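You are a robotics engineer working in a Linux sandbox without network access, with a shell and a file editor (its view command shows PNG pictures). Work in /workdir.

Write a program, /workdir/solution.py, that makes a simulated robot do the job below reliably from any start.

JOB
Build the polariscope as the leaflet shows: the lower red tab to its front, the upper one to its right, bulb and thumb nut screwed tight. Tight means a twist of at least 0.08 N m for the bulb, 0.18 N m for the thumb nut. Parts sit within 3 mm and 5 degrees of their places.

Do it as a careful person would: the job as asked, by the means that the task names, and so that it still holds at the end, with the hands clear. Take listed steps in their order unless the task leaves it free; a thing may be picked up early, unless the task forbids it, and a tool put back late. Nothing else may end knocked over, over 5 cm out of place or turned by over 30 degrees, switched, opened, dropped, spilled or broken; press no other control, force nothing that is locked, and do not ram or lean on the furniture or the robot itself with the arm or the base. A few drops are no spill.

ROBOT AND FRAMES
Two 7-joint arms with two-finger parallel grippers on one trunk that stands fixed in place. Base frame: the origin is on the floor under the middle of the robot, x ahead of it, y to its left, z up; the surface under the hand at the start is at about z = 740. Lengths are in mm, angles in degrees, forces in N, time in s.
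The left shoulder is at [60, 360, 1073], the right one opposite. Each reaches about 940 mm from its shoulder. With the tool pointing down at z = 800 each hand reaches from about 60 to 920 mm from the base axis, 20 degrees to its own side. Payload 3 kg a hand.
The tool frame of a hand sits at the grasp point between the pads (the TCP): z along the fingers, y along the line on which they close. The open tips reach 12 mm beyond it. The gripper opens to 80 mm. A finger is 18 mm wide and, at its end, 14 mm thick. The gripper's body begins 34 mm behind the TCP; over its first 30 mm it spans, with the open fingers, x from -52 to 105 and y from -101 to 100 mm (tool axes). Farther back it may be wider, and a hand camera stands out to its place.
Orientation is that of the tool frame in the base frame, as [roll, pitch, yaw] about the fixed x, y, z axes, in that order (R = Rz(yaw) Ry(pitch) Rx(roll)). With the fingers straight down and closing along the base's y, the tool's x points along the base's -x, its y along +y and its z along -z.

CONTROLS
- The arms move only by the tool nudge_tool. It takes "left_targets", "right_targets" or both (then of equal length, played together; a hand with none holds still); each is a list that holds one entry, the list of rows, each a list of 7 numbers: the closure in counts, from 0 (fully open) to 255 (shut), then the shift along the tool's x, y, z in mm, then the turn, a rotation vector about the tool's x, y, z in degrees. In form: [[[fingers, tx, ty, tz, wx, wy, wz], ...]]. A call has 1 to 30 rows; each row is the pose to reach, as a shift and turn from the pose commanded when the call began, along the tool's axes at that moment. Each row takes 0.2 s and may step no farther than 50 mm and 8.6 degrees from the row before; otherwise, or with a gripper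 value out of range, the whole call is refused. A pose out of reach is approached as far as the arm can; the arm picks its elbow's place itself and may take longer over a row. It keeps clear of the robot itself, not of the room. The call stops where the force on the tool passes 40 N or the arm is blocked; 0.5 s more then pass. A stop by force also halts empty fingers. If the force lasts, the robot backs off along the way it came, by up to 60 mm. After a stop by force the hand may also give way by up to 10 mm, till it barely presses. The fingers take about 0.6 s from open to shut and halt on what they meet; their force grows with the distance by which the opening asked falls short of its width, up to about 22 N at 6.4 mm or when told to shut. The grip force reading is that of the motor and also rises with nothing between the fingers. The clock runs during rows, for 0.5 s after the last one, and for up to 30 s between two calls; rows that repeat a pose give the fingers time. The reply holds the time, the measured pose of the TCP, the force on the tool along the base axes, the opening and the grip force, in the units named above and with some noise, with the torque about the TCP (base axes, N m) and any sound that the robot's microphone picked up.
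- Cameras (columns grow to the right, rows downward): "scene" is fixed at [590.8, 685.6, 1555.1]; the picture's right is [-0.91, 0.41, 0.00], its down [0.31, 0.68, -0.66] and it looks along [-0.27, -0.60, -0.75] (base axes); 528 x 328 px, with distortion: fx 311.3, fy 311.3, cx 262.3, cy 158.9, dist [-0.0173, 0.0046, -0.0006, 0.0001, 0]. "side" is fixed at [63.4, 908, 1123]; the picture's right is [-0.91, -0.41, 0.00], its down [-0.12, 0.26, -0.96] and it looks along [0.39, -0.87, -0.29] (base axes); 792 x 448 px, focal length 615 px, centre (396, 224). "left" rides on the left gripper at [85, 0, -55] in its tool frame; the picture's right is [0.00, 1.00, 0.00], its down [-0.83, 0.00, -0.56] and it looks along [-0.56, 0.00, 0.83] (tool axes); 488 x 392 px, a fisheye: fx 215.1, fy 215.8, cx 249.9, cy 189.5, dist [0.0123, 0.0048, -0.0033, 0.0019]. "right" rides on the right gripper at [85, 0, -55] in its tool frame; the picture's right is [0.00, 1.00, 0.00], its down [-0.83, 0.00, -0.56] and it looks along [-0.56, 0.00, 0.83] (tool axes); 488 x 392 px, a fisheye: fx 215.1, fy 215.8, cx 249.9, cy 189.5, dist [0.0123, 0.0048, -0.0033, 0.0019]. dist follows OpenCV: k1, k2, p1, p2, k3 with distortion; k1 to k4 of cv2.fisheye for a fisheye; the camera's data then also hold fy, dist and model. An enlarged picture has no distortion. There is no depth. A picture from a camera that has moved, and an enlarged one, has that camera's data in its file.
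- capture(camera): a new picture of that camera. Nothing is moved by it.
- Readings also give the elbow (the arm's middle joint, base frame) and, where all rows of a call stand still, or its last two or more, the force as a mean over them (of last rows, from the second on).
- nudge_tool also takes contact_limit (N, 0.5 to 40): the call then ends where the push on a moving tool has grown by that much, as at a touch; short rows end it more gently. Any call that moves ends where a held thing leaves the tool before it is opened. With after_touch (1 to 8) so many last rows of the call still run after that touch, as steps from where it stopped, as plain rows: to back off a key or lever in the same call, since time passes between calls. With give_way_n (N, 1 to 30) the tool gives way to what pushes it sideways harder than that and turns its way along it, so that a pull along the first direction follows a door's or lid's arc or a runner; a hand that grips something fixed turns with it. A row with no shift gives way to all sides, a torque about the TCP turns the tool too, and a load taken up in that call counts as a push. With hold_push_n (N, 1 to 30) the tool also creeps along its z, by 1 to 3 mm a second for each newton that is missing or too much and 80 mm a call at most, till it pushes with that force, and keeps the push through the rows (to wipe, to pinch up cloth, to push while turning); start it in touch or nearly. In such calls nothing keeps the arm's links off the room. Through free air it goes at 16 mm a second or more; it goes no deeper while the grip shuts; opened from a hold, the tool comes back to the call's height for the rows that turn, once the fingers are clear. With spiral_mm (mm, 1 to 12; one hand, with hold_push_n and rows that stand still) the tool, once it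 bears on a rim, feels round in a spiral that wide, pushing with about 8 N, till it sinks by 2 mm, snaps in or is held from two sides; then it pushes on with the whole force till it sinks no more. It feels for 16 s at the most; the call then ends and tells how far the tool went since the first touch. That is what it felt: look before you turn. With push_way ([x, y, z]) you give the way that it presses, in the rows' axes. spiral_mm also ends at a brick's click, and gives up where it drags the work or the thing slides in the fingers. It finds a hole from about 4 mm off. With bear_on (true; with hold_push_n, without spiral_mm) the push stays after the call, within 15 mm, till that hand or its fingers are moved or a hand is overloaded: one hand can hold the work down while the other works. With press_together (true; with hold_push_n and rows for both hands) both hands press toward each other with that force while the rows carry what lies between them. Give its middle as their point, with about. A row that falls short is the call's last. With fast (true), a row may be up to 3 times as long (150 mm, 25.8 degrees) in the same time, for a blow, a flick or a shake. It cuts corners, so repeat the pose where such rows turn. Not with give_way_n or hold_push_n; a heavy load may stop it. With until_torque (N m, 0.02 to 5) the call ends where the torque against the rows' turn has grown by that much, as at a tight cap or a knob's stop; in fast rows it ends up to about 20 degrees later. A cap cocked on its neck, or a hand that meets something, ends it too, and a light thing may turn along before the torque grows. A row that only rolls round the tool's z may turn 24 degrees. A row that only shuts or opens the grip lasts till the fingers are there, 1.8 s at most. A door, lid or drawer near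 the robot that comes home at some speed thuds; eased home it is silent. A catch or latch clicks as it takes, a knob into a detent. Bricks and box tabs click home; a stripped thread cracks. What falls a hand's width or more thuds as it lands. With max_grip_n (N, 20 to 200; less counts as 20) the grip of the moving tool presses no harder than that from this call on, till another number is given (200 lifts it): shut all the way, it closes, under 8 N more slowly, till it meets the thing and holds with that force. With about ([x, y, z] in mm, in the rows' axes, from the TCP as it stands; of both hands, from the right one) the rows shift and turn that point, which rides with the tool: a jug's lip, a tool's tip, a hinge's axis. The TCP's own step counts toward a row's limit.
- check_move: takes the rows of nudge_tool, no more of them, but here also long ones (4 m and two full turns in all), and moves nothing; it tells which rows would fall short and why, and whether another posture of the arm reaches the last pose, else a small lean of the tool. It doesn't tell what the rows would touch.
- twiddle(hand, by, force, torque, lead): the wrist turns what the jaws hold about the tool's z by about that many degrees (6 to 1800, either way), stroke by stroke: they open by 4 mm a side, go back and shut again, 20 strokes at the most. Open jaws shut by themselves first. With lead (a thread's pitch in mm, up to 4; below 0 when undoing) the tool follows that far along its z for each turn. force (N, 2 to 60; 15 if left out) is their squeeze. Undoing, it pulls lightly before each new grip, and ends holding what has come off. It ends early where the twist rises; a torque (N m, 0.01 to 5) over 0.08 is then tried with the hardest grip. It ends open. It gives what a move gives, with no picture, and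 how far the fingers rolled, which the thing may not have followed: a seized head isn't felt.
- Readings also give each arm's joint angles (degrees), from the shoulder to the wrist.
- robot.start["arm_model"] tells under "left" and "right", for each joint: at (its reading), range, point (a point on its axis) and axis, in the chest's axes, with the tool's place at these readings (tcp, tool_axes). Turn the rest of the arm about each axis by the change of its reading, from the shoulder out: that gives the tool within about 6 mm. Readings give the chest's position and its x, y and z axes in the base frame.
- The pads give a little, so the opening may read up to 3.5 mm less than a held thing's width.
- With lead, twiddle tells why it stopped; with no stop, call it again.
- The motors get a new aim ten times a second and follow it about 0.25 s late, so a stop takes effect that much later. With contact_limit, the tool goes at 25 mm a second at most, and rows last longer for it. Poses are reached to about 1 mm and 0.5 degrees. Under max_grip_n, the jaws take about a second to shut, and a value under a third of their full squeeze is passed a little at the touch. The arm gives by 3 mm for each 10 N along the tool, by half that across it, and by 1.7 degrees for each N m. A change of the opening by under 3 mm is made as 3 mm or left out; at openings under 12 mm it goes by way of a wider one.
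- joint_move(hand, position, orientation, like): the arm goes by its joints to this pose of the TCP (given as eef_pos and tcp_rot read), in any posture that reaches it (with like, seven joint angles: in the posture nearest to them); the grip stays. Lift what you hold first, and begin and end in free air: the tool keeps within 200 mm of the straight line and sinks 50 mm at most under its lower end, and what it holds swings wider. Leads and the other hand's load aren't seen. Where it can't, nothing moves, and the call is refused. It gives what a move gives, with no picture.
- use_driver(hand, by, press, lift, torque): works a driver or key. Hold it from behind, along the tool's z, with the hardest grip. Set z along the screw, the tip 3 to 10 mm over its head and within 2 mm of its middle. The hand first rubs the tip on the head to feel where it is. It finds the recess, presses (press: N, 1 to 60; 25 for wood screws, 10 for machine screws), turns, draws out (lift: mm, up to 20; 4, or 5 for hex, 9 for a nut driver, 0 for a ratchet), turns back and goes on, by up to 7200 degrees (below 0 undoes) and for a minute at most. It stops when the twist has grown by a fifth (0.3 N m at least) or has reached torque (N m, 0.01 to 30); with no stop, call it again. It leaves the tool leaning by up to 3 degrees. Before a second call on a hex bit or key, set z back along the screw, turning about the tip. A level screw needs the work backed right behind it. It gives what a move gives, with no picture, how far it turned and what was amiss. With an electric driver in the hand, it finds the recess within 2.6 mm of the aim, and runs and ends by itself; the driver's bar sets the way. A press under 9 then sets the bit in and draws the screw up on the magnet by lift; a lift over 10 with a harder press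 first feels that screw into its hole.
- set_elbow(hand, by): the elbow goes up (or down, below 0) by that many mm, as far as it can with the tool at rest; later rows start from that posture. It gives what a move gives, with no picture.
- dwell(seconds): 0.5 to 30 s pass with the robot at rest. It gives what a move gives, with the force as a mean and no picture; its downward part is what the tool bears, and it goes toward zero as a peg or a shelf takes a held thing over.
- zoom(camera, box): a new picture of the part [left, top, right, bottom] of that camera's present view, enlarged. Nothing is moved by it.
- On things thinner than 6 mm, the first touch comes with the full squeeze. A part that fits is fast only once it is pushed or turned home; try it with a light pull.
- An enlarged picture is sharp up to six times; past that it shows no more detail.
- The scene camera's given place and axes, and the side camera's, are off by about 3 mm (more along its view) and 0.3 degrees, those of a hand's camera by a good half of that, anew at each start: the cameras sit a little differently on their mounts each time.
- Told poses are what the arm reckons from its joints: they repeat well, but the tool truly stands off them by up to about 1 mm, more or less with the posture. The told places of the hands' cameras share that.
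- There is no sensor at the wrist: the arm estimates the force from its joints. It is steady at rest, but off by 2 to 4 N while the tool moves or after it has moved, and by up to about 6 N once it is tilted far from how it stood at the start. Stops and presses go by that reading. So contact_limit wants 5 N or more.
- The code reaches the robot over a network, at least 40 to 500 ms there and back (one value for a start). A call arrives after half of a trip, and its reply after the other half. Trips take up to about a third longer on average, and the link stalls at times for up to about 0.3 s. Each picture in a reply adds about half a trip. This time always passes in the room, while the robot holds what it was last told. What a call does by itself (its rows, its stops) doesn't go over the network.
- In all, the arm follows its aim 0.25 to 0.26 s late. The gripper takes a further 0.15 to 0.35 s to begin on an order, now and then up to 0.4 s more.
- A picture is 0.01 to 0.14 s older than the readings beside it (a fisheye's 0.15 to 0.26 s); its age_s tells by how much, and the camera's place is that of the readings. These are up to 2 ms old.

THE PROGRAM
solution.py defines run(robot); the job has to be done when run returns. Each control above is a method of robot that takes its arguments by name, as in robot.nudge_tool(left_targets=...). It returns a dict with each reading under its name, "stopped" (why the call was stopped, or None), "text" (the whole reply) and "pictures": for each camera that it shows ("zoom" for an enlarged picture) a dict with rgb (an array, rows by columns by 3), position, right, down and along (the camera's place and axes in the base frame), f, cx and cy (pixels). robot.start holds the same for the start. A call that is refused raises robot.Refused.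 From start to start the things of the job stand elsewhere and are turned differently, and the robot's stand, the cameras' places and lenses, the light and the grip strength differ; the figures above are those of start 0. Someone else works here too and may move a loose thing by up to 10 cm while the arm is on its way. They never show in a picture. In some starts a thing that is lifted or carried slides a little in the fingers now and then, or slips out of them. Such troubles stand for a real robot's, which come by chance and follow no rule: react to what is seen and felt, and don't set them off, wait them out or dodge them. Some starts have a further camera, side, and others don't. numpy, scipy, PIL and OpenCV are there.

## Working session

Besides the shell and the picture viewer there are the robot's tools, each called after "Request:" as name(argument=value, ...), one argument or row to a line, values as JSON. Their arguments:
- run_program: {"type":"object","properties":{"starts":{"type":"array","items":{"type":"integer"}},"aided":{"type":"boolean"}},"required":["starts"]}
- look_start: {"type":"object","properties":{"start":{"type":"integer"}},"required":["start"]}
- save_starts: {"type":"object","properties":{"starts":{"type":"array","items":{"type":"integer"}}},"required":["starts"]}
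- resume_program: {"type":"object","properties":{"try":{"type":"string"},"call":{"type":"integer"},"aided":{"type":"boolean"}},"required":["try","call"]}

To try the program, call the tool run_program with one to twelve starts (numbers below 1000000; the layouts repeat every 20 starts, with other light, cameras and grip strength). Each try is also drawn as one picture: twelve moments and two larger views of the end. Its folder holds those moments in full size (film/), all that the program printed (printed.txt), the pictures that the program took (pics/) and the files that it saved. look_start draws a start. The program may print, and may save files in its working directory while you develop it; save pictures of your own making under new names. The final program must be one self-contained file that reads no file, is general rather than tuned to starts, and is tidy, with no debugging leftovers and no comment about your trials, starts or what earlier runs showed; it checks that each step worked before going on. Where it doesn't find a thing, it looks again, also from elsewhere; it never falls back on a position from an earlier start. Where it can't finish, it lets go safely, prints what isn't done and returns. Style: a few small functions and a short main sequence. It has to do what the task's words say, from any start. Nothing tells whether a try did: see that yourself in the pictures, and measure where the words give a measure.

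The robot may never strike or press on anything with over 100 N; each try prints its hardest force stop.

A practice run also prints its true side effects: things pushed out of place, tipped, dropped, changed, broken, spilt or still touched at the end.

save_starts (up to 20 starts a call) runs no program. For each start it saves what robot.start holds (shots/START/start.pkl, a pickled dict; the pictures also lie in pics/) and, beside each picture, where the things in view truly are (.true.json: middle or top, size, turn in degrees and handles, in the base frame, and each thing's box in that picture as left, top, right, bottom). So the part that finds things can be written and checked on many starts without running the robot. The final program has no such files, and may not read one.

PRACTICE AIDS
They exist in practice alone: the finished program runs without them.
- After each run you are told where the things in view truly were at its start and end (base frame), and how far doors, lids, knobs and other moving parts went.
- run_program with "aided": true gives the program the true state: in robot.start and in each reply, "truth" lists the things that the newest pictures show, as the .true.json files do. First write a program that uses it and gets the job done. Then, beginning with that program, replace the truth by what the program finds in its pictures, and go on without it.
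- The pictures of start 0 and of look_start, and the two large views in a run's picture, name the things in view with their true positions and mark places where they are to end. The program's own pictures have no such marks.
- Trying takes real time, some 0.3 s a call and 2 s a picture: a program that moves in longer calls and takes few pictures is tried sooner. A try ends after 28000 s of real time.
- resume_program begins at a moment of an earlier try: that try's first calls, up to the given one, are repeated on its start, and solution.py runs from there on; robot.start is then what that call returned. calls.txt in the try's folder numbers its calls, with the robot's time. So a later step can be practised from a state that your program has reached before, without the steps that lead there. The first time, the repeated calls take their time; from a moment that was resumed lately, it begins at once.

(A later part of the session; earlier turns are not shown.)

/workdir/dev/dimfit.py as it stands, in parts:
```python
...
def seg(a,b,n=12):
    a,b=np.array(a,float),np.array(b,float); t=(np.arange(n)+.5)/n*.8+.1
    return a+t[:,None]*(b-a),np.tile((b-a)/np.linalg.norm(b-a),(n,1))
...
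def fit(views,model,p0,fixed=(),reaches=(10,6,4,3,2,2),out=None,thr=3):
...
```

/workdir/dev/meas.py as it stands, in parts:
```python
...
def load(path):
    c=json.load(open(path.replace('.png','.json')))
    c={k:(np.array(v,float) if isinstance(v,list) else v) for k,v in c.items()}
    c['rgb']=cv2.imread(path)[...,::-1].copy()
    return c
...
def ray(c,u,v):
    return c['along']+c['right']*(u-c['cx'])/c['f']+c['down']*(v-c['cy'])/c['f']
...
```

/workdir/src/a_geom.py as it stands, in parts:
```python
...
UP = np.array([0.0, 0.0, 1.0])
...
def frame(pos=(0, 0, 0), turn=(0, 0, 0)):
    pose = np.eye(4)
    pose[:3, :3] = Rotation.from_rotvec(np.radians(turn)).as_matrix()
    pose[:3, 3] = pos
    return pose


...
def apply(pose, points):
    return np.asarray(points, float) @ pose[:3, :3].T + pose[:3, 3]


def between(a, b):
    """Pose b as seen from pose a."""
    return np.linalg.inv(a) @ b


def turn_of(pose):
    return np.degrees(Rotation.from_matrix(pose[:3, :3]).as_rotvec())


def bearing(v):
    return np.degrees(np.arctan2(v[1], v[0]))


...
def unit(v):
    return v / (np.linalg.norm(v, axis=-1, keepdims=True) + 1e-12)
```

```bash
cd /workdir; ls runs/014_start2; cat > dev/data.py <<'E'
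import pickle,glob,numpy as np,cv2
from layouts import truth as shot_truth
RUNS=sorted(glob.glob('runs/01[45]_start*'),key=lambda d:int(d.split('start')[1])%20)
def log(d):
    return pickle.load(open(glob.glob(d+'/**/log.pkl',recursive=True)[0],'rb'))
def things(d):
    out={(x['name'],tuple(x['centre'])):x for x in shot_truth(int(d.split('start')[1]))}
    for e in log(d):
        for x in e['truth'] or []: out[(x['name'],tuple(x['centre']))]=x
    return list(out.values())
def grid(ims,cols,out,size=None):
    if size: ims=[cv2.resize(i,(size,size),interpolation=cv2.INTER_AREA) for i in ims]
    ims=list(ims)
    while len(ims)%cols: ims.append(ims[0]*0)
    cv2.imwrite(out,np.vstack([np.hstack(ims[i:i+cols]) for i in range(0,len(ims),cols)])[...,::-1])
if __name__=='__main__':
    S=[[e for e in log(d) if e['tag']=='survey'] for d in RUNS]
    grid([s[2]['pic']['rgb'][::-1,::-1] for s in S],5,'pics/sv.png',380)
    grid([e['pic']['rgb'][::-1,::-1] for d in RUNS[:8] for e in log(d) if e['tag']=='fingers'],4,'pics/fg.png',400)
    for s in S: print([np.median(e['pic']['rgb'][:250].reshape(-1,3),0).astype(int).tolist() for e in s])
E
python3 dev/data.py
```

```text
calls.txt
film
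film.png
log.pkl
pics
printed.txt
solution.py
[[108, 130, 110], [112, 135, 114], [116, 135, 114], [105, 117, 101]]
[[126, 153, 128], [118, 142, 120], [114, 138, 115], [118, 136, 117]]
[[129, 154, 133], [136, 161, 140], [133, 153, 126], [127, 140, 118]]
[[103, 135, 117], [100, 130, 114], [120, 151, 129], [109, 137, 117]]
[[107, 100, 93], [113, 107, 100], [104, 105, 104], [122, 130, 129]]
[[134, 155, 128], [131, 148, 122], [118, 143, 119], [123, 139, 121]]
[[88, 82, 75], [107, 100, 93], [110, 109, 102], [124, 131, 118]]
[[91, 87, 81], [98, 94, 88], [101, 101, 95], [116, 123, 111]]
[[107, 134, 116], [119, 134, 125], [110, 131, 108], [119, 128, 113]]
[[122, 148, 124], [129, 156, 131], [129, 149, 123], [121, 133, 112]]
[[134, 169, 145], [126, 158, 136], [117, 144, 123], [112, 136, 116]]
[[136, 163, 139], [136, 162, 139], [125, 161, 143], [109, 135, 123]]
[[134, 162, 141], [118, 128, 123], [111, 142, 126], [123, 145, 136]]
[[125, 147, 121], [122, 132, 116], [100, 118, 95], [103, 114, 95]]
[[140, 166, 144], [146, 171, 150], [122, 146, 121], [116, 137, 114]]
[[109, 126, 103], [119, 137, 112], [99, 114, 94], [114, 121, 105]]
[[119, 149, 127], [117, 146, 125], [124, 147, 122], [114, 129, 109]]
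[[108, 131, 112], [127, 152, 131], [129, 152, 128], [128, 145, 124]]
[[131, 153, 124], [135, 158, 129], [119, 144, 119], [119, 131, 116]]
[[132, 159, 134], [111, 135, 114], [117, 139, 113], [124, 130, 115]]
```

View /workdir/pics/sv.png

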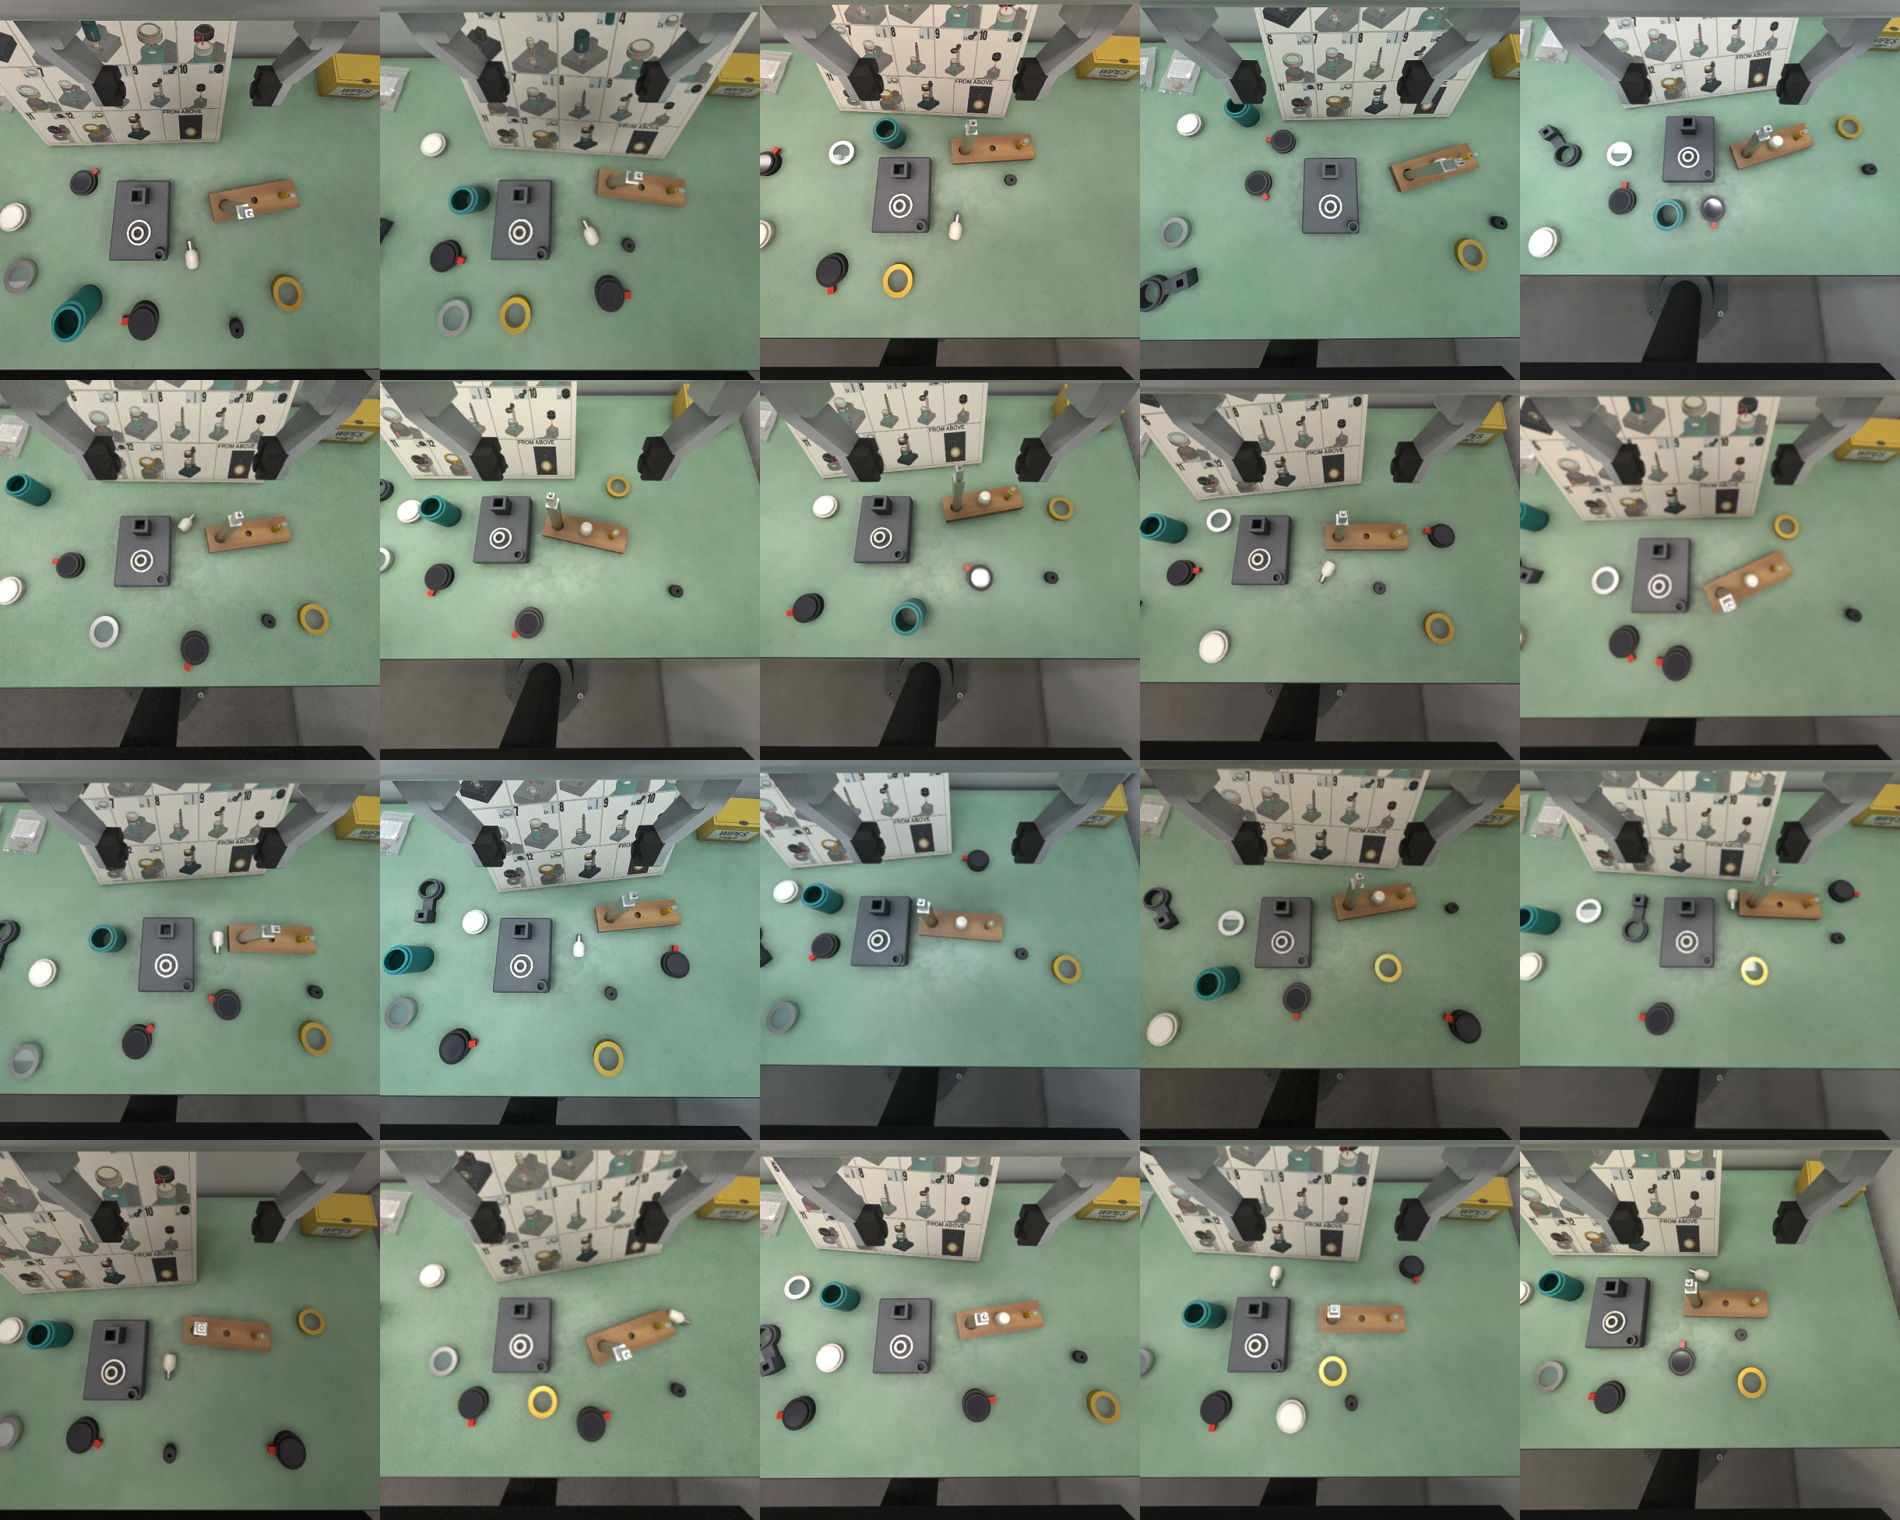

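View /workdir/pics/fg.png

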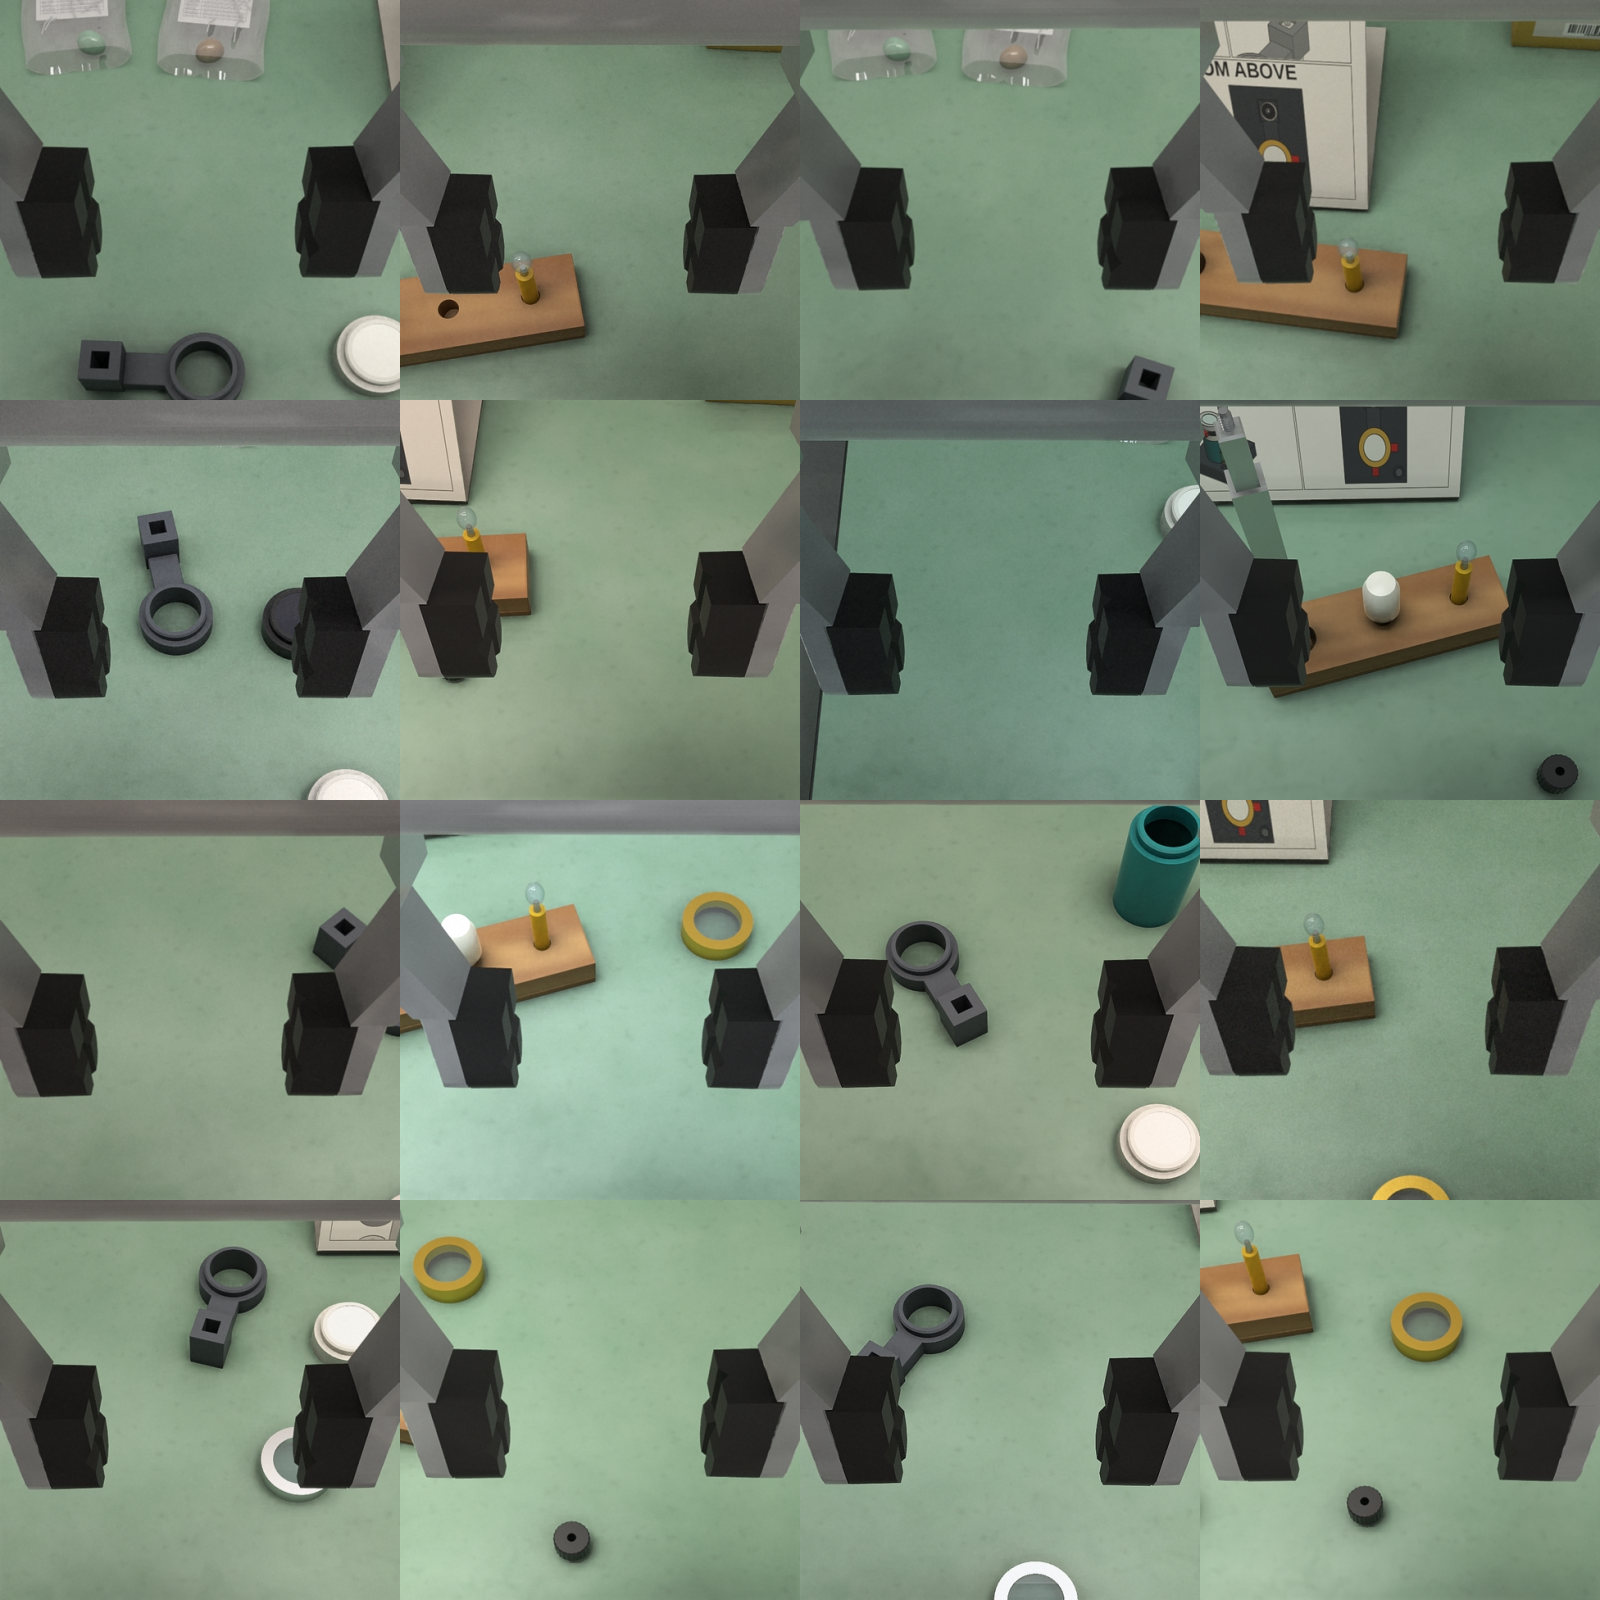

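```bash
cd /workdir; cat > dev/fing.py <<'E'
import sys; sys.path[:0]=['dev','src']
from data import *
from a_geom import *
import dimfit
from dimfit import seg
res=[]
def model(p,eye):
    o=p['o']; E=[]
    for s in (-1,1):
        E+=[seg((9,s*(o+1.5),p['zt']),(9,s*(o+9),p['zt'])), seg((9,s*(o+p['y1']),p['zp']),(9,s*(o+p['y2']),p['zt']),16), seg((-9,s*(o+1.5),p['zf']),(-9,s*(o+8),p['zf'])),
            seg((9,s*(o+p['y3']),p['zp']),(-9,s*(o+p['y4']),p['zf']),16)]
    return E,[]
import io,contextlib
for d in RUNS:
    for e in log(d):
        if e['tag']!='fingers': continue
        c=dict(e['pic']); T=e['tool']; Ti=np.linalg.inv(T)
        for k in('right','down','along'): c[k]=Ti[:3,:3]@c[k]
        c['position']=apply(Ti,c['position'])
        p0=dict(x=0,y=0,z=0,o=e['opening']/2,zt=12,zp=-9,zf=-9,y1=11,y2=10.3,y3=10,y4=10)
        if len(sys.argv)>1: p0.update(eval(sys.argv[1]))
        with contextlib.redirect_stdout(io.StringIO()):
            p=dimfit.fit([c],model,p0,fixed=['o','zt','zp','zf','y1','y2','y3','y4'],reaches=(20,14,10,6,4))
            p=dimfit.fit([c],model,p,fixed=['o','zt','zp','y2'],reaches=(8,4,3,2),out=f'pics/f{len(res)}.png' if len(res)<4 else None)
        res.append([*c['position'],c['f'],e['opening'],*[p[k] for k in('x','y','z','zf','y1','y3','y4')]])
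np.set_printoptions(precision=2,suppress=True,linewidth=150)
res=np.array(res); print(res[:14]); print(np.median(res,0)); print(res.std(0))
cv2.imwrite('pics/f.png',np.hstack([cv2.imread(f'pics/f{i}.png')[:,:732] for i in (0,1)]))
E
python3 dev/fing.py
```

```text
[[ 84.19  -0.2  -54.59 598.1   39.9   -0.93   0.14   1.39  -9.17  10.29   9.24   9.12]
 [ 84.67  -0.21 -54.   598.1   39.9    1.85  -0.92  -1.69  -8.47  10.29   2.13  12.54]
 [ 84.57   0.6  -54.77 598.1   40.1   -3.36  -0.87   0.88  -9.49  10.24   7.81  10.87]
 [ 84.74   0.19 -54.18 598.1   40.1    0.77   0.89   0.19  -9.28  10.29   6.18   9.95]
 [ 85.44  -0.01 -54.24 598.1   40.    -1.66  -0.39   2.87  -8.89  10.24   4.    10.23]
 [ 84.92  -0.1  -54.03 598.1   40.     2.31  -1.11   1.71  -9.34  10.39   9.83   9.59]
 [ 84.61  -0.8  -54.98 598.1   40.    -2.72   0.14   1.69  -9.32  10.25   4.4    8.78]
 [ 84.5   -0.11 -53.64 598.1   40.    -0.94  -1.12  -0.94  -8.56  10.27   4.21  10.5 ]
 [ 84.03  -0.01 -54.98 598.1   40.     3.54  -0.05  -4.19  -8.42  10.26   2.04  12.81]
 [ 84.54   0.09 -53.62 598.1   40.     0.93  -0.06  -2.    -8.12  10.23   4.03  11.95]
 [ 84.76   0.5  -54.93 598.1   40.    -0.09   1.27  -2.39  -9.46  10.23   0.84  11.55]
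 [ 84.61   0.19 -53.92 598.1   40.     3.22  -0.1    0.31  -9.25  10.49   9.89   9.75]
 [ 84.22   0.4  -54.8  598.1   40.    -2.89   0.24  -0.12  -8.21  10.22   8.76   9.86]
 [ 84.71   0.09 -54.09 598.1   40.    -2.03  -0.99   2.71  -8.78  10.41   9.     9.13]]
[ 84.61   0.05 -54.27 598.1   40.    -1.39  -0.02   0.38  -8.97  10.32   5.    10.  ]
[0.32 0.38 0.49 0.   0.08 2.12 0.82 2.51 1.6  0.11 3.11 1.53]
```

View /workdir/pics/f.png

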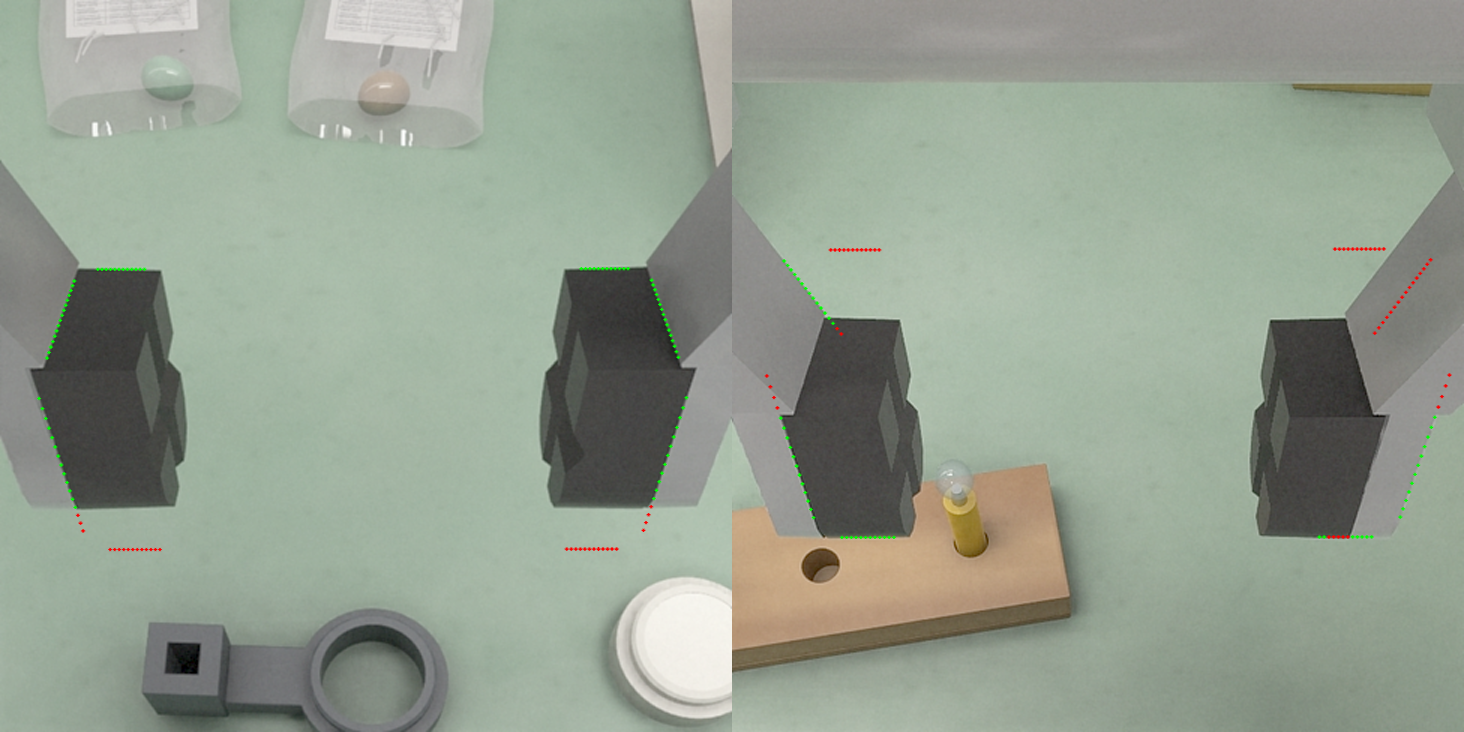

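```bash
cd /workdir; cat > dev/fing2.py <<'E'
import sys; sys.path[:0]=['dev','src']
from data import *
from a_geom import *
from meas import ray
np.set_printoptions(precision=2,suppress=True,linewidth=150)
P=[{'far_o':(78,268,-9),'far_i':(160,270,-9),'near_o':(32,369,9),'tip_o':(76,507,9),'tip_i':(177,506,9),'sh_n':(45,367,9),'sh_f':(79,262,-9),'metal':(29,507,9),'R near_o':(696,368,9),'R tip_o':(650,506,9),'R far_i':(566,269,-9)},
   {'far_o':(92,319,-9),'far_i':(167,320,-9),'near_o':(50,415,9),'tip_o':(91,537,9),'tip_i':(180,536,9),'sh_n':(62,414,9),'R near_o':(655,416,9),'R tip_o':(618,537,9),'R far_i':(539,321,-9)}]
for e,pts in zip([e for e in log(RUNS[0]) if e['tag']=='fingers'],P):
    c=dict(e['pic']); T=e['tool']; Ti=np.linalg.inv(T)
    for k in('right','down','along'): c[k]=Ti[:3,:3]@c[k]
    c['position']=apply(Ti,c['position']); print(c['position'],e['opening'])
    for k,(u,v,x) in pts.items():
        r=ray(c,487-(u+.5)/1.5+.5,487-(v+.5)/1.5+.5); print(k,c['position']+r*(x-c['position'][0])/r[0])
E
python3 dev/fing2.py
```

```text
[ 84.19  -0.2  -54.59] 39.9
far_o [-9.   28.88 -8.33]
far_i [-9.   20.63 -8.12]
near_o [ 9.   29.73 -8.46]
tip_o [ 9.   29.89  6.87]
tip_i [ 9.   19.38  6.76]
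sh_n [ 9.   28.51 -8.65]
sh_f [-9.   28.62 -8.92]
metal [ 9.   34.77  6.87]
R near_o [  9.   -29.79  -8.47]
R tip_o [  9.   -29.66   6.83]
R far_i [ -9.   -20.47  -8.16]
[ 84.67  -0.21 -54.  ] 39.9
far_o [-9.   29.11 -2.18]
far_i [-9.   21.14 -2.06]
near_o [ 9.   29.8  -2.88]
tip_o [ 9.   29.7  11.93]
tip_i [ 9.   20.04 11.8 ]
sh_n [ 9.   28.64 -2.99]
R near_o [  9.   -27.45  -2.69]
R tip_o [  9.   -27.34  12.  ]
R far_i [ -9.   -18.54  -1.89]
```

```bash
cd /workdir; cat > src/b_shapes.py <<'E'


# ---------------------------------------------------------------- shapes

def circle(radius, z, at=(0, 0), count=16):
    a = np.linspace(0, 2 * np.pi, count, endpoint=False)
    return np.c_[at[0] + radius * np.cos(a), at[1] + radius * np.sin(a), np.full(count, z)]


def line(a, b, count=8):
    return np.linspace(a, b, 2 * count + 1)[1::2]


def lattice(*axes):
    return np.stack(np.meshgrid(*axes, indexing='ij'), -1).reshape(-1, len(axes))


def straight_edge(a, b):
    """Points along an edge, each with the edge's direction."""
    way = np.subtract(b, a, dtype=float)
    points = line(a + 0.08 * way, b - 0.08 * way, int(np.clip(np.linalg.norm(way) / 1.5, 3, 20)))
    return np.c_[points, np.tile(unit(way), (len(points), 1))]


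class Solid:
    """A round or square upright body. `half` is its half width at the foot and `taper` how much
    less that is at the top; `lines` are the half widths of further outlines on its top."""

    def __init__(self, half, z0, z1, at=(0, 0), taper=0.0, lines=(), square=False, sharp=True):
        self.half, self.at = np.ones(2) * half, np.array(at, float)
        self.z0, self.z1, self.taper = z0, z1, taper
        self.lines, self.square, self.sharp = lines, square, sharp

    def contains(self, points, margin=-0.25):
        z = points[..., 2]
        half = self.half - (self.taper * (z - self.z0) / (self.z1 - self.z0))[..., None] + margin
        off = np.abs(points[..., :2] - self.at)
        within = (off < half).all(-1) if self.square else np.hypot(off[..., 0], off[..., 1]) < half[..., 0]
        return within & (z > self.z0 - margin) & (z < self.z1 + margin)

    def corners(self, half, z):
        return np.c_[self.at + np.array([(1, 1), (-1, 1), (-1, -1), (1, -1)]) * half, np.full(4, z)]

    def outline(self, half, z):
        if self.square:
            corners = self.corners(half, z)
            return np.vstack([straight_edge(corners[i - 1], corners[i]) for i in range(4)])
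        points = circle(np.max(half), z, self.at, int(24 + 2 * np.max(half)))
        return np.c_[points, unit(np.cross(UP, points - [*self.at, z]))]

    def edges(self, eye):
        """The edges that could show from `eye`, the two sides of a round body among them."""
        top = self.half - self.taper
        if self.square:
            sides = zip(self.corners(self.half, self.z0), self.corners(top, self.z1))
        else:
            to_eye = eye[:2] - self.at
            radius = self.half[0] - self.taper * (eye[2] - self.z0) / (self.z1 - self.z0)
            swing = np.arccos(np.clip(radius / (np.linalg.norm(to_eye) + 1e-9), -1, 1))
            ways = [np.array([np.cos(a), np.sin(a)]) for a in np.radians(bearing(to_eye)) + np.array([swing, -swing])]
            sides = [(np.r_[self.at + self.half * w, self.z0], np.r_[self.at + top * w, self.z1]) for w in ways]
        found = [straight_edge(a, b) for a, b in sides if self.z1 - self.z0 > 3]
        found += [self.outline(self.half, self.z0)] + [self.outline(h, self.z1) for h in (top, *self.lines)]
        return np.vstack(found)

    def skin(self, step):
        """Points that cover the surface."""
        found = []
        heights = np.linspace(self.z0, self.z1, int((self.z1 - self.z0) / step) + 2)
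        for z in heights:
            half = self.half - self.taper * (z - self.z0) / (self.z1 - self.z0)
            flat = lattice(*[np.linspace(-h, h, int(2 * h / step) + 2) for h in half])
            reach = (np.abs(flat) / half).max(1, keepdims=True)
            if not self.square:
                flat = unit(flat) * reach * half
            if self.z0 < z < self.z1:
                flat = flat[reach[:, 0] > 0.999]
            found.append(np.c_[flat + self.at, np.full(len(flat), z)])
        return np.vstack(found)


def block(half, z0, z1, **more):
    return Solid(half, z0, z1, square=True, **more)


class Shape:
    """Solids, and marks: points by the colour that they show from above. The shape looks the
    same every `period` degrees about its axis; 0 stands for a round one."""

    def __init__(self, solids, period=0, step=2.0, **marks):
        self.solids, self.period = solids, period
        self.marks = {colour: np.vstack(points) for colour, points in marks.items()}
        self.skin = np.vstack([solid.skin(step) for solid in solids])

    def edges(self, eye):
        return np.vstack([solid.edges(eye) for solid in self.solids if solid.sharp])

    def contains(self, points):
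        return np.any([solid.contains(points) for solid in self.solids], 0)


def ring(height=12.0, at=(0, 0)):
    """A ring with the spigot that centres the next one."""
    return [Solid(29, 0, height, at), Solid(24.4, height, height + 4.3, at),
            Solid(24.4, height + 4.3, height + 5.5, at, taper=1.2, lines=[20])]


def border(half, z, count=5):
    corners = block(half, z, z + 1).corners(half, z)
    return np.vstack([line(corners[i - 1], corners[i], count) for i in range(4)])


LAMP_AXIS, ROD_HOLDER, COLUMN_SOCKET = (-25, 0), (-62, -43), (45, 0)
FLAT_RING = [Solid(29, 0, 12, lines=[20])]

BASE = Shape([block((78, 58), 0, 34, sharp=False),
              Solid(24.4, 34, 38.3, LAMP_AXIS), Solid(24.4, 38.3, 39.5, LAMP_AXIS, taper=1.15, lines=[19.85]),
              Solid(12.1, 39.5, 48, LAMP_AXIS, lines=[8.6]), Solid(10.5, 34, 50, ROD_HOLDER, lines=[7.5]),
              block(16, 34, 70, at=COLUMN_SOCKET, lines=[10.4])], 360,
             dark=[border((70, 50), 30), circle(16, 36, LAMP_AXIS, 6)], table=[border((92, 72), 17)],
             pale=[circle(21.5, 39.5, LAMP_AXIS, 10), circle(10.3, 48, LAMP_AXIS, 8)])
RACK = Shape([block((30, 95), 0, 21)], 180,
             wood=[border((24, 89), 20, 6)], table=[border((40, 105), 10, 6)])
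BULB = Shape([Solid(5.3, 0, 2, taper=-1.55, sharp=False), Solid(6.85, 2, 19), Solid(6.85, 19, 28, taper=-6.15, sharp=False),
              Solid(13, 28, 46), Solid(13, 46, 52, taper=3)],
             pale=[circle(8, 32, count=4), circle(8, 46, count=4), line((0, 0, 24), (0, 0, 48), 4)])
HOUSING = Shape(ring(56), teal=[circle(26, 56), circle(22, 61)], table=[circle(37, 58)])
DIFFUSER = Shape(ring(), pale=[circle(25, 12), circle(12, 17, count=12)], table=[circle(37, 8)])
FILTER = Shape(ring() + [block((6.5, 6), 2, 10, at=(35.5, 0))], 360,
               dark=[circle(25, 12)], red=[circle(2.5, 10, (36, 0), 8)], table=[circle(37, 8)[2:-1]])
STAGE = Shape(FLAT_RING, pale=[circle(24.5, 12)], glass=[circle(14, 10, count=12)], table=[circle(36, 6)])
MAGNIFIER = Shape(FLAT_RING, yellow=[circle(24.5, 12)], glass=[circle(12, 10, count=8)], table=[circle(36, 6)])
ROD = Shape([Solid(6, 0, 46), Solid(2.5, 46, 52, sharp=False), Solid(7, 52, 66, sharp=False)],
            yellow=[line((0, 0, 18), (0, 0, 42))])
COLUMN = Shape([block(9, 0, 142), block(6, 142, 166), block(6, 166, 167, taper=1), Solid(3, 167, 172.5),
                Solid(3, 172.5, 174, taper=1, sharp=False)], 90)
ARM = Shape([block(14, 0, 26, lines=[6.25]), block((14.5, 12), 0, 12, at=(-28.5, 0))] + ring(at=(-70, 0)), 360,
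            dark=[circle(24.5, 12, (-70, 0), 12), border(9, 22, 2), line((-15, 0, 12), (-42, 0, 12), 4)],
            table=[circle(6, 8, (-70, 0), 6), circle(37, 8, (-70, 0))[2:-1], circle(28, 13, count=8)[[0, 1, 2, 6, 7]],
                   [(-30, 21, 6), (-30, -21, 6)]])
NUT = Shape([Solid(13, 0, 16, lines=[3])], dark=[circle(8, 12, count=8)], table=[circle(21, 8, count=12)])
E
cat > src/c_vision.py <<'E'


# ---------------------------------------------------------------- seeing

class View:
    """A picture without distortion, the pose of its camera and what may block the sight."""

    def __init__(self, picture, camera, blockers=()):
        self.rgb, self.camera, self.blockers = picture['rgb'], camera, list(blockers)
        self.focal, self.centre = picture['f'], np.array([picture['cx'], picture['cy']])
        self.size = np.array(self.rgb.shape[1::-1])
        self.tones = cv2.GaussianBlur(16 * np.sqrt(self.rgb.astype(np.float32) + 8), (0, 0), 0.8)
        dx, dy = (cv2.Sobel(self.tones, -1, *order) / 8 for order in ((1, 0), (0, 1)))
        xx, xy, yy = (dx * dx).sum(-1), (dx * dy).sum(-1), (dy * dy).sum(-1)
        self.grain = cv2.GaussianBlur(np.dstack([xx - yy, 2 * xy]) / (xx + yy + 16)[..., None], (0, 0), 1.2)

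    def project(self, points):
        local = (points - self.camera[:3, 3]) @ self.camera[:3, :3]
        return self.centre + self.focal * local[..., :2] / np.maximum(local[..., 2:], 1)

    def shows(self, pixels, border=4):
        return ((pixels > border) & (pixels < self.size - 1 - border)).all(-1)

    def pick(self, image, points):
        """The values of an image of this view at these points; 0 outside the picture."""
        pixels = self.project(points)
        cells = np.clip(np.rint(pixels), 0, self.size - 1).astype(np.int32)
        values = image[cells[..., 1], cells[..., 0]]
        values[~self.shows(pixels, 0)] = 0
        return values

    def visible_edges(self, shape, pose):
        """Those edge points of the shape that show, and their normals in the picture."""
        eye = self.camera[:3, 3]
        edges = shape.edges(between(pose, self.camera)[:3, 3])
        points = apply(pose, edges[:, :3])
        pixels = self.project(points)
        normals = unit(self.project(apply(pose, edges[:, :3] + 0.1 * edges[:, 3:])) - pixels)[:, ::-1] * (1, -1)
        rays = points[:, None] + unit(eye - points)[:, None] * np.geomspace(0.6, 140, 56)[:, None]
        seen = self.shows(pixels)
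        for other, place in [(shape, pose)] + self.blockers:
            seen[seen] = ~other.contains(apply(np.linalg.inv(place), rays[seen])).any(1)
        return edges[seen, :3], normals[seen]

    def nearest_edges(self, pixels, normals, reach):
        """How far along each normal the picture has an edge, and how strong that is."""
        steps = np.arange(-reach - 1, reach + 1.01, 0.5)
        across = pixels[:, None] + steps[:, None] * normals[:, None]
        sideways = (normals[:, ::-1] * (1, -1))[:, None]
        profile = np.mean([cv2.remap(self.tones, (across + k * sideways).astype(np.float32), None, cv2.INTER_LINEAR,
                                     borderMode=cv2.BORDER_REPLICATE) for k in (-2, -1, 0, 1, 2)], 0)
        slope = np.linalg.norm(profile[:, 2:] - profile[:, :-2], axis=-1)
        before, here, after = slope[:, :-2], slope[:, 1:-1], slope[:, 2:]
        merit = np.minimum(here, 20) * np.exp(-1.4 * (steps[2:-2] / reach) ** 2) * (here >= np.maximum(before, after))
        best = np.arange(len(pixels)), merit.argmax(1)
        shift = 0.25 * (before - after)[best] / np.minimum((before - 2 * here + after)[best], -1e-6)
        return steps[2:-2][best[1]] + np.clip(shift, -0.25, 0.25), here[best] * (merit[best] > 0)


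def displaced(pivot, changes):
    """Motions by each change (a shift and a turn) in the frame of `pivot`."""
    motions = np.tile(np.eye(4), (len(changes), 1, 1))
    motions[:, :3, :3] = Rotation.from_rotvec(np.radians(changes[:, 3:])).as_matrix()
    motions[:, :3, 3] = changes[:, :3]
    return pivot @ motions @ np.linalg.inv(pivot)


def placed(poses, points):
    return points @ poses[:, :3, :3].transpose(0, 2, 1) + poses[:, None, :3, 3]


def likely_changes(views, shape, pose, pivot, spread, count=3):
    """Of many random changes to the pose, a few distinct ones that lay its edges along the pictures'."""
    edges = [view.visible_edges(shape, pose) for view in views]
    draws = np.random.default_rng(0).normal(size=(2500, 6)) * np.linspace(0, 1.5, 2500)[:, None] ** 0.5
    poses = displaced(pivot, draws * spread) @ pose
    merit = np.zeros(len(draws))
    for view, (points, normals) in zip(views, edges):
        points, normals = points[::2], normals[::2]
        doubled = np.c_[normals[:, 0] ** 2 - normals[:, 1] ** 2, 2 * normals[:, 0] * normals[:, 1]]
        merit += (view.pick(view.grain, placed(poses, points)) * doubled).sum((1, 2))
    probes = views[0].project(placed(poses, shape.skin[::len(shape.skin) // 12 + 1]))
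    chosen = []
    for _ in range(count):
        best = merit.argmax()
        chosen.append(draws[best] * spread)
        merit[np.linalg.norm(probes - probes[best], axis=-1).mean(1) < 3] = -np.inf
    return chosen


def refine(views, shape, pose, pivot, spread, change):
    """Least squares on the edges. Gives the change to the pose and the share of edges found."""
    support = 0.0
    for reach in (5, 4, 3, 2, 2):
        poses = displaced(pivot, change + np.vstack([np.zeros(6), 0.01 * np.eye(6)])) @ pose
        if reach in (5, 3):
            edges = [view.visible_edges(shape, poses[0]) for view in views]
        rows = []
        for view, (points, normals) in zip(views, edges):
            if len(points):
                pixels = view.project(placed(poses, points))
                slopes = 100 * ((pixels[1:] - pixels[0]) * normals).sum(-1).T
                rows.append(np.c_[slopes, np.transpose(view.nearest_edges(pixels[0], normals, reach))])
        if sum(map(len, rows)) < 20:
            return change, 0.0
        rows = np.vstack(rows)
        slopes, gaps, strength = rows[:, :6], rows[:, 6], rows[:, 7]
        step = np.zeros(6)
        for _ in range(4):
            miss = gaps - slopes @ step
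            weight = (strength > 2.5) * np.minimum(strength, 15) / 15 / (1 + (miss / (0.25 * reach)) ** 2)
            step = np.linalg.solve(slopes.T @ (slopes * weight[:, None]) + np.diag(PRIOR / spread ** 2),
                                   slopes.T @ (weight * gaps) - PRIOR * change / spread ** 2)
        change = change + step
        support = np.mean(np.clip((strength - 1.5) / 3, 0, 1) * np.exp(-0.5 * ((gaps - slopes @ step) / 0.8) ** 2))
    return change, support


PRIOR = 2.0


def fit(views, shape, pose, spread, pivot=None):
    """The pose near `pose` at which the shape's edges match the pictures, and how well they do.
    `spread` is the doubt in shift and turn along the axes of `pivot`."""
    pivot = frame(pose[:3, 3]) if pivot is None else pivot
    spread = np.maximum(spread, 0.01)
    tries = [refine(views, shape, pose, pivot, spread, change)
             for change in likely_changes(views, shape, pose, pivot, spread)]
    change, support = max(tries, key=lambda t: t[1] - 0.002 * np.sum((t[0] / spread) ** 2))
    return displaced(pivot, change[None])[0] @ pose, support
E
cat > dev/vis.py <<'E'
import sys; sys.path[:0]=['dev','src']
from data import *
import glob,time
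for f in sorted(glob.glob('src/[a-e]_*.py')): exec(compile(open(f).read(),f,'exec'))
np.set_printoptions(precision=2,suppress=True,linewidth=170)
def campose(p):
    C=np.eye(4); C[:3]=np.array([p['right'],p['down'],p['along'],p['position']]).T
    u,_,v=np.linalg.svd(C[:3,:3]); C[:3,:3]=u@v; return C
def overlay(view,items,scale=1.5,gamma=.7):
    im=cv2.resize((255*(view.rgb/255)**gamma).astype(np.uint8),None,fx=scale,fy=scale,interpolation=cv2.INTER_CUBIC)
    for shape,pose in items:
        P,n=view.visible_edges(shape,pose)
        if not len(P): continue
        uv=view.project(apply(pose,P)); o,g=view.nearest_edges(uv,n,2)
        for u,a,b in zip(uv,o,g): cv2.circle(im,tuple(int(x*16) for x in (u+.5)*scale-.5),14,(0,255,0) if abs(a)<1 and b>3 else (255,0,0),-1,cv2.LINE_AA,4)
    return im[::-1,::-1].copy()
E
cat > dev/fing3.py <<'E'
exec(open('dev/vis.py').read())
import dimfit,io,contextlib
from dimfit import seg
D=dict(zt=12,zp=-3,zf=-2.6,y1=9.3,y2=9.3,y3=8.1,y4=8.3,ym=14.2)
def segs(p):
    o=p['o']; E=[]
    for s in (-1,1):
        E+=[((9,s*(o+1),p['zt']),(9,s*(o+9),p['zt'])), ((9,s*(o+p['y1']),p['zp']),(9,s*(o+p['y2']),p['zt'])), ((-9,s*(o+1),p['zf']),(-9,s*(o+8),p['zf'])),
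            ((9,s*(o+p['y3']),p['zp']),(-9,s*(o+p['y4']),p['zf']))]
    return E
class Pads(Shape):
    def __init__(s,p):
        s.E=np.vstack([straight_edge(np.array(a),np.array(b)) for a,b in segs(p)]*2); s.skin=s.E[:,:3]
    def edges(s,eye): return s.E
    def contains(s,P): return np.zeros(P.shape[:-1],bool)
for it in range(2):
  res=[];ims=[]
  for d in RUNS:
    for e in log(d):
        if e['tag']!='fingers': continue
        M=between(e['tool'],campose(e['pic'])); v=View(e['pic'],M); p0=dict(D,o=e['opening']/2)
        T,sup=fit([v],Pads(p0),np.eye(4),(2,2,2,0,0,.2))
        c=dict(e['pic'],right=M[:3,0],down=M[:3,1],along=M[:3,2],position=M[:3,3])
        with contextlib.redirect_stdout(io.StringIO()):
            p=dimfit.fit([c],lambda p,eye:([seg(a,b) for a,b in segs(p)],[]),dict(p0,x=T[0,3],y=T[1,3],z=T[2,3],yaw=0),fixed=['o','zt','zp','y2','ym'],reaches=(4,3,2))
        res.append([*M[:3,3],*(M[:3,3]-T[:3,3]),turn_of(T)[2],sup,*[p[k] for k in('zf','y1','y3','y4')]]); ims.append(overlay(v,[(Pads(p0),T)]))
  res=np.array(res); print(res[:10]); print(res.mean(0)); print(res.std(0), res[:,7].min())
  D.update(zip(('zf','y1','y3','y4'),np.median(res[:,8:],0)))
grid([ims[i] for i in np.argsort(res[:,7])[[0,1,20,39]]],2,'pics/f.png',600)
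E
time python3 dev/fing3.py
```

```text
[[ 84.19  -0.2  -54.59  82.55  -0.33 -48.15  -0.     0.91  -2.72   9.26   8.16   8.32]
 [ 84.67  -0.21 -54.    86.17  -1.62 -55.26   0.06   0.94  -2.6    9.26   8.05   8.24]
 [ 84.57   0.6  -54.77  85.39   1.43 -53.46   0.01   0.95  -2.68   9.27   8.08   8.27]
 [ 84.74   0.19 -54.18  87.32   1.65 -53.49   0.01   0.96  -2.68   9.28   8.11   8.25]
 [ 85.44  -0.01 -54.24  84.59   0.34 -54.91  -0.06   0.96  -2.63   9.26   8.09   8.25]
 [ 84.92  -0.1  -54.03  85.76  -1.31 -50.66   0.03   0.94  -2.79   9.31   8.16   8.26]
 [ 84.61  -0.8  -54.98  84.79  -0.94 -54.42   0.08   0.95  -2.67   9.29   8.09   8.25]
 [ 84.5   -0.11 -53.64  82.98   1.02 -50.64  -0.02   0.92  -2.63   9.28   8.06   8.26]
 [ 84.03  -0.01 -54.98  83.72  -2.29 -53.68  -0.21   0.93  -2.59   9.26   8.04   8.28]
 [ 84.54   0.09 -53.62  86.98   2.52 -54.53   0.08   0.94  -2.68   9.27   8.05   8.25]]
[ 84.68   0.01 -54.36  84.81  -0.01 -52.54   0.03   0.93  -2.67   9.3    8.1    8.28]
[0.32 0.38 0.49 1.49 1.17 2.15 0.09 0.02 0.08 0.04 0.04 0.03] 0.8342918830113912
[[ 84.19  -0.2  -54.59  82.54  -0.33 -48.18   0.01   0.92  -2.73   9.26   8.16   8.32]
 [ 84.67  -0.21 -54.    86.16  -1.62 -55.28   0.09   0.94  -2.61   9.26   8.05   8.23]
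 [ 84.57   0.6  -54.77  85.38   1.43 -53.48  -0.02   0.96  -2.68   9.27   8.08   8.27]
 [ 84.74   0.19 -54.18  87.31   1.65 -53.52   0.01   0.96  -2.69   9.27   8.11   8.24]
 [ 85.44  -0.01 -54.24  84.59   0.34 -54.93  -0.08   0.96  -2.63   9.26   8.08   8.25]
 [ 84.92  -0.1  -54.03  85.74  -1.31 -50.69   0.02   0.95  -2.79   9.32   8.16   8.26]
 [ 84.61  -0.8  -54.98  84.77  -0.94 -54.45   0.08   0.96  -2.67   9.29   8.09   8.25]
 [ 84.5   -0.11 -53.64  82.97   1.02 -50.67  -0.06   0.92  -2.63   9.27   8.06   8.26]
 [ 84.03  -0.01 -54.98  83.72  -2.29 -53.7   -0.21   0.93  -2.6    9.25   8.04   8.27]
 [ 84.54   0.09 -53.62  86.99   2.52 -54.54   0.09   0.96  -2.68   9.28   8.05   8.26]]
[ 84.68   0.01 -54.36  84.8   -0.01 -52.57   0.03   0.94  -2.67   9.3    8.1    8.28]
[0.32 0.38 0.49 1.5  1.17 2.15 0.1  0.02 0.08 0.04 0.04 0.03] 0.8655575803898472
real	0m6.604s
user	0m6.532s
sys	0m0.214s
```

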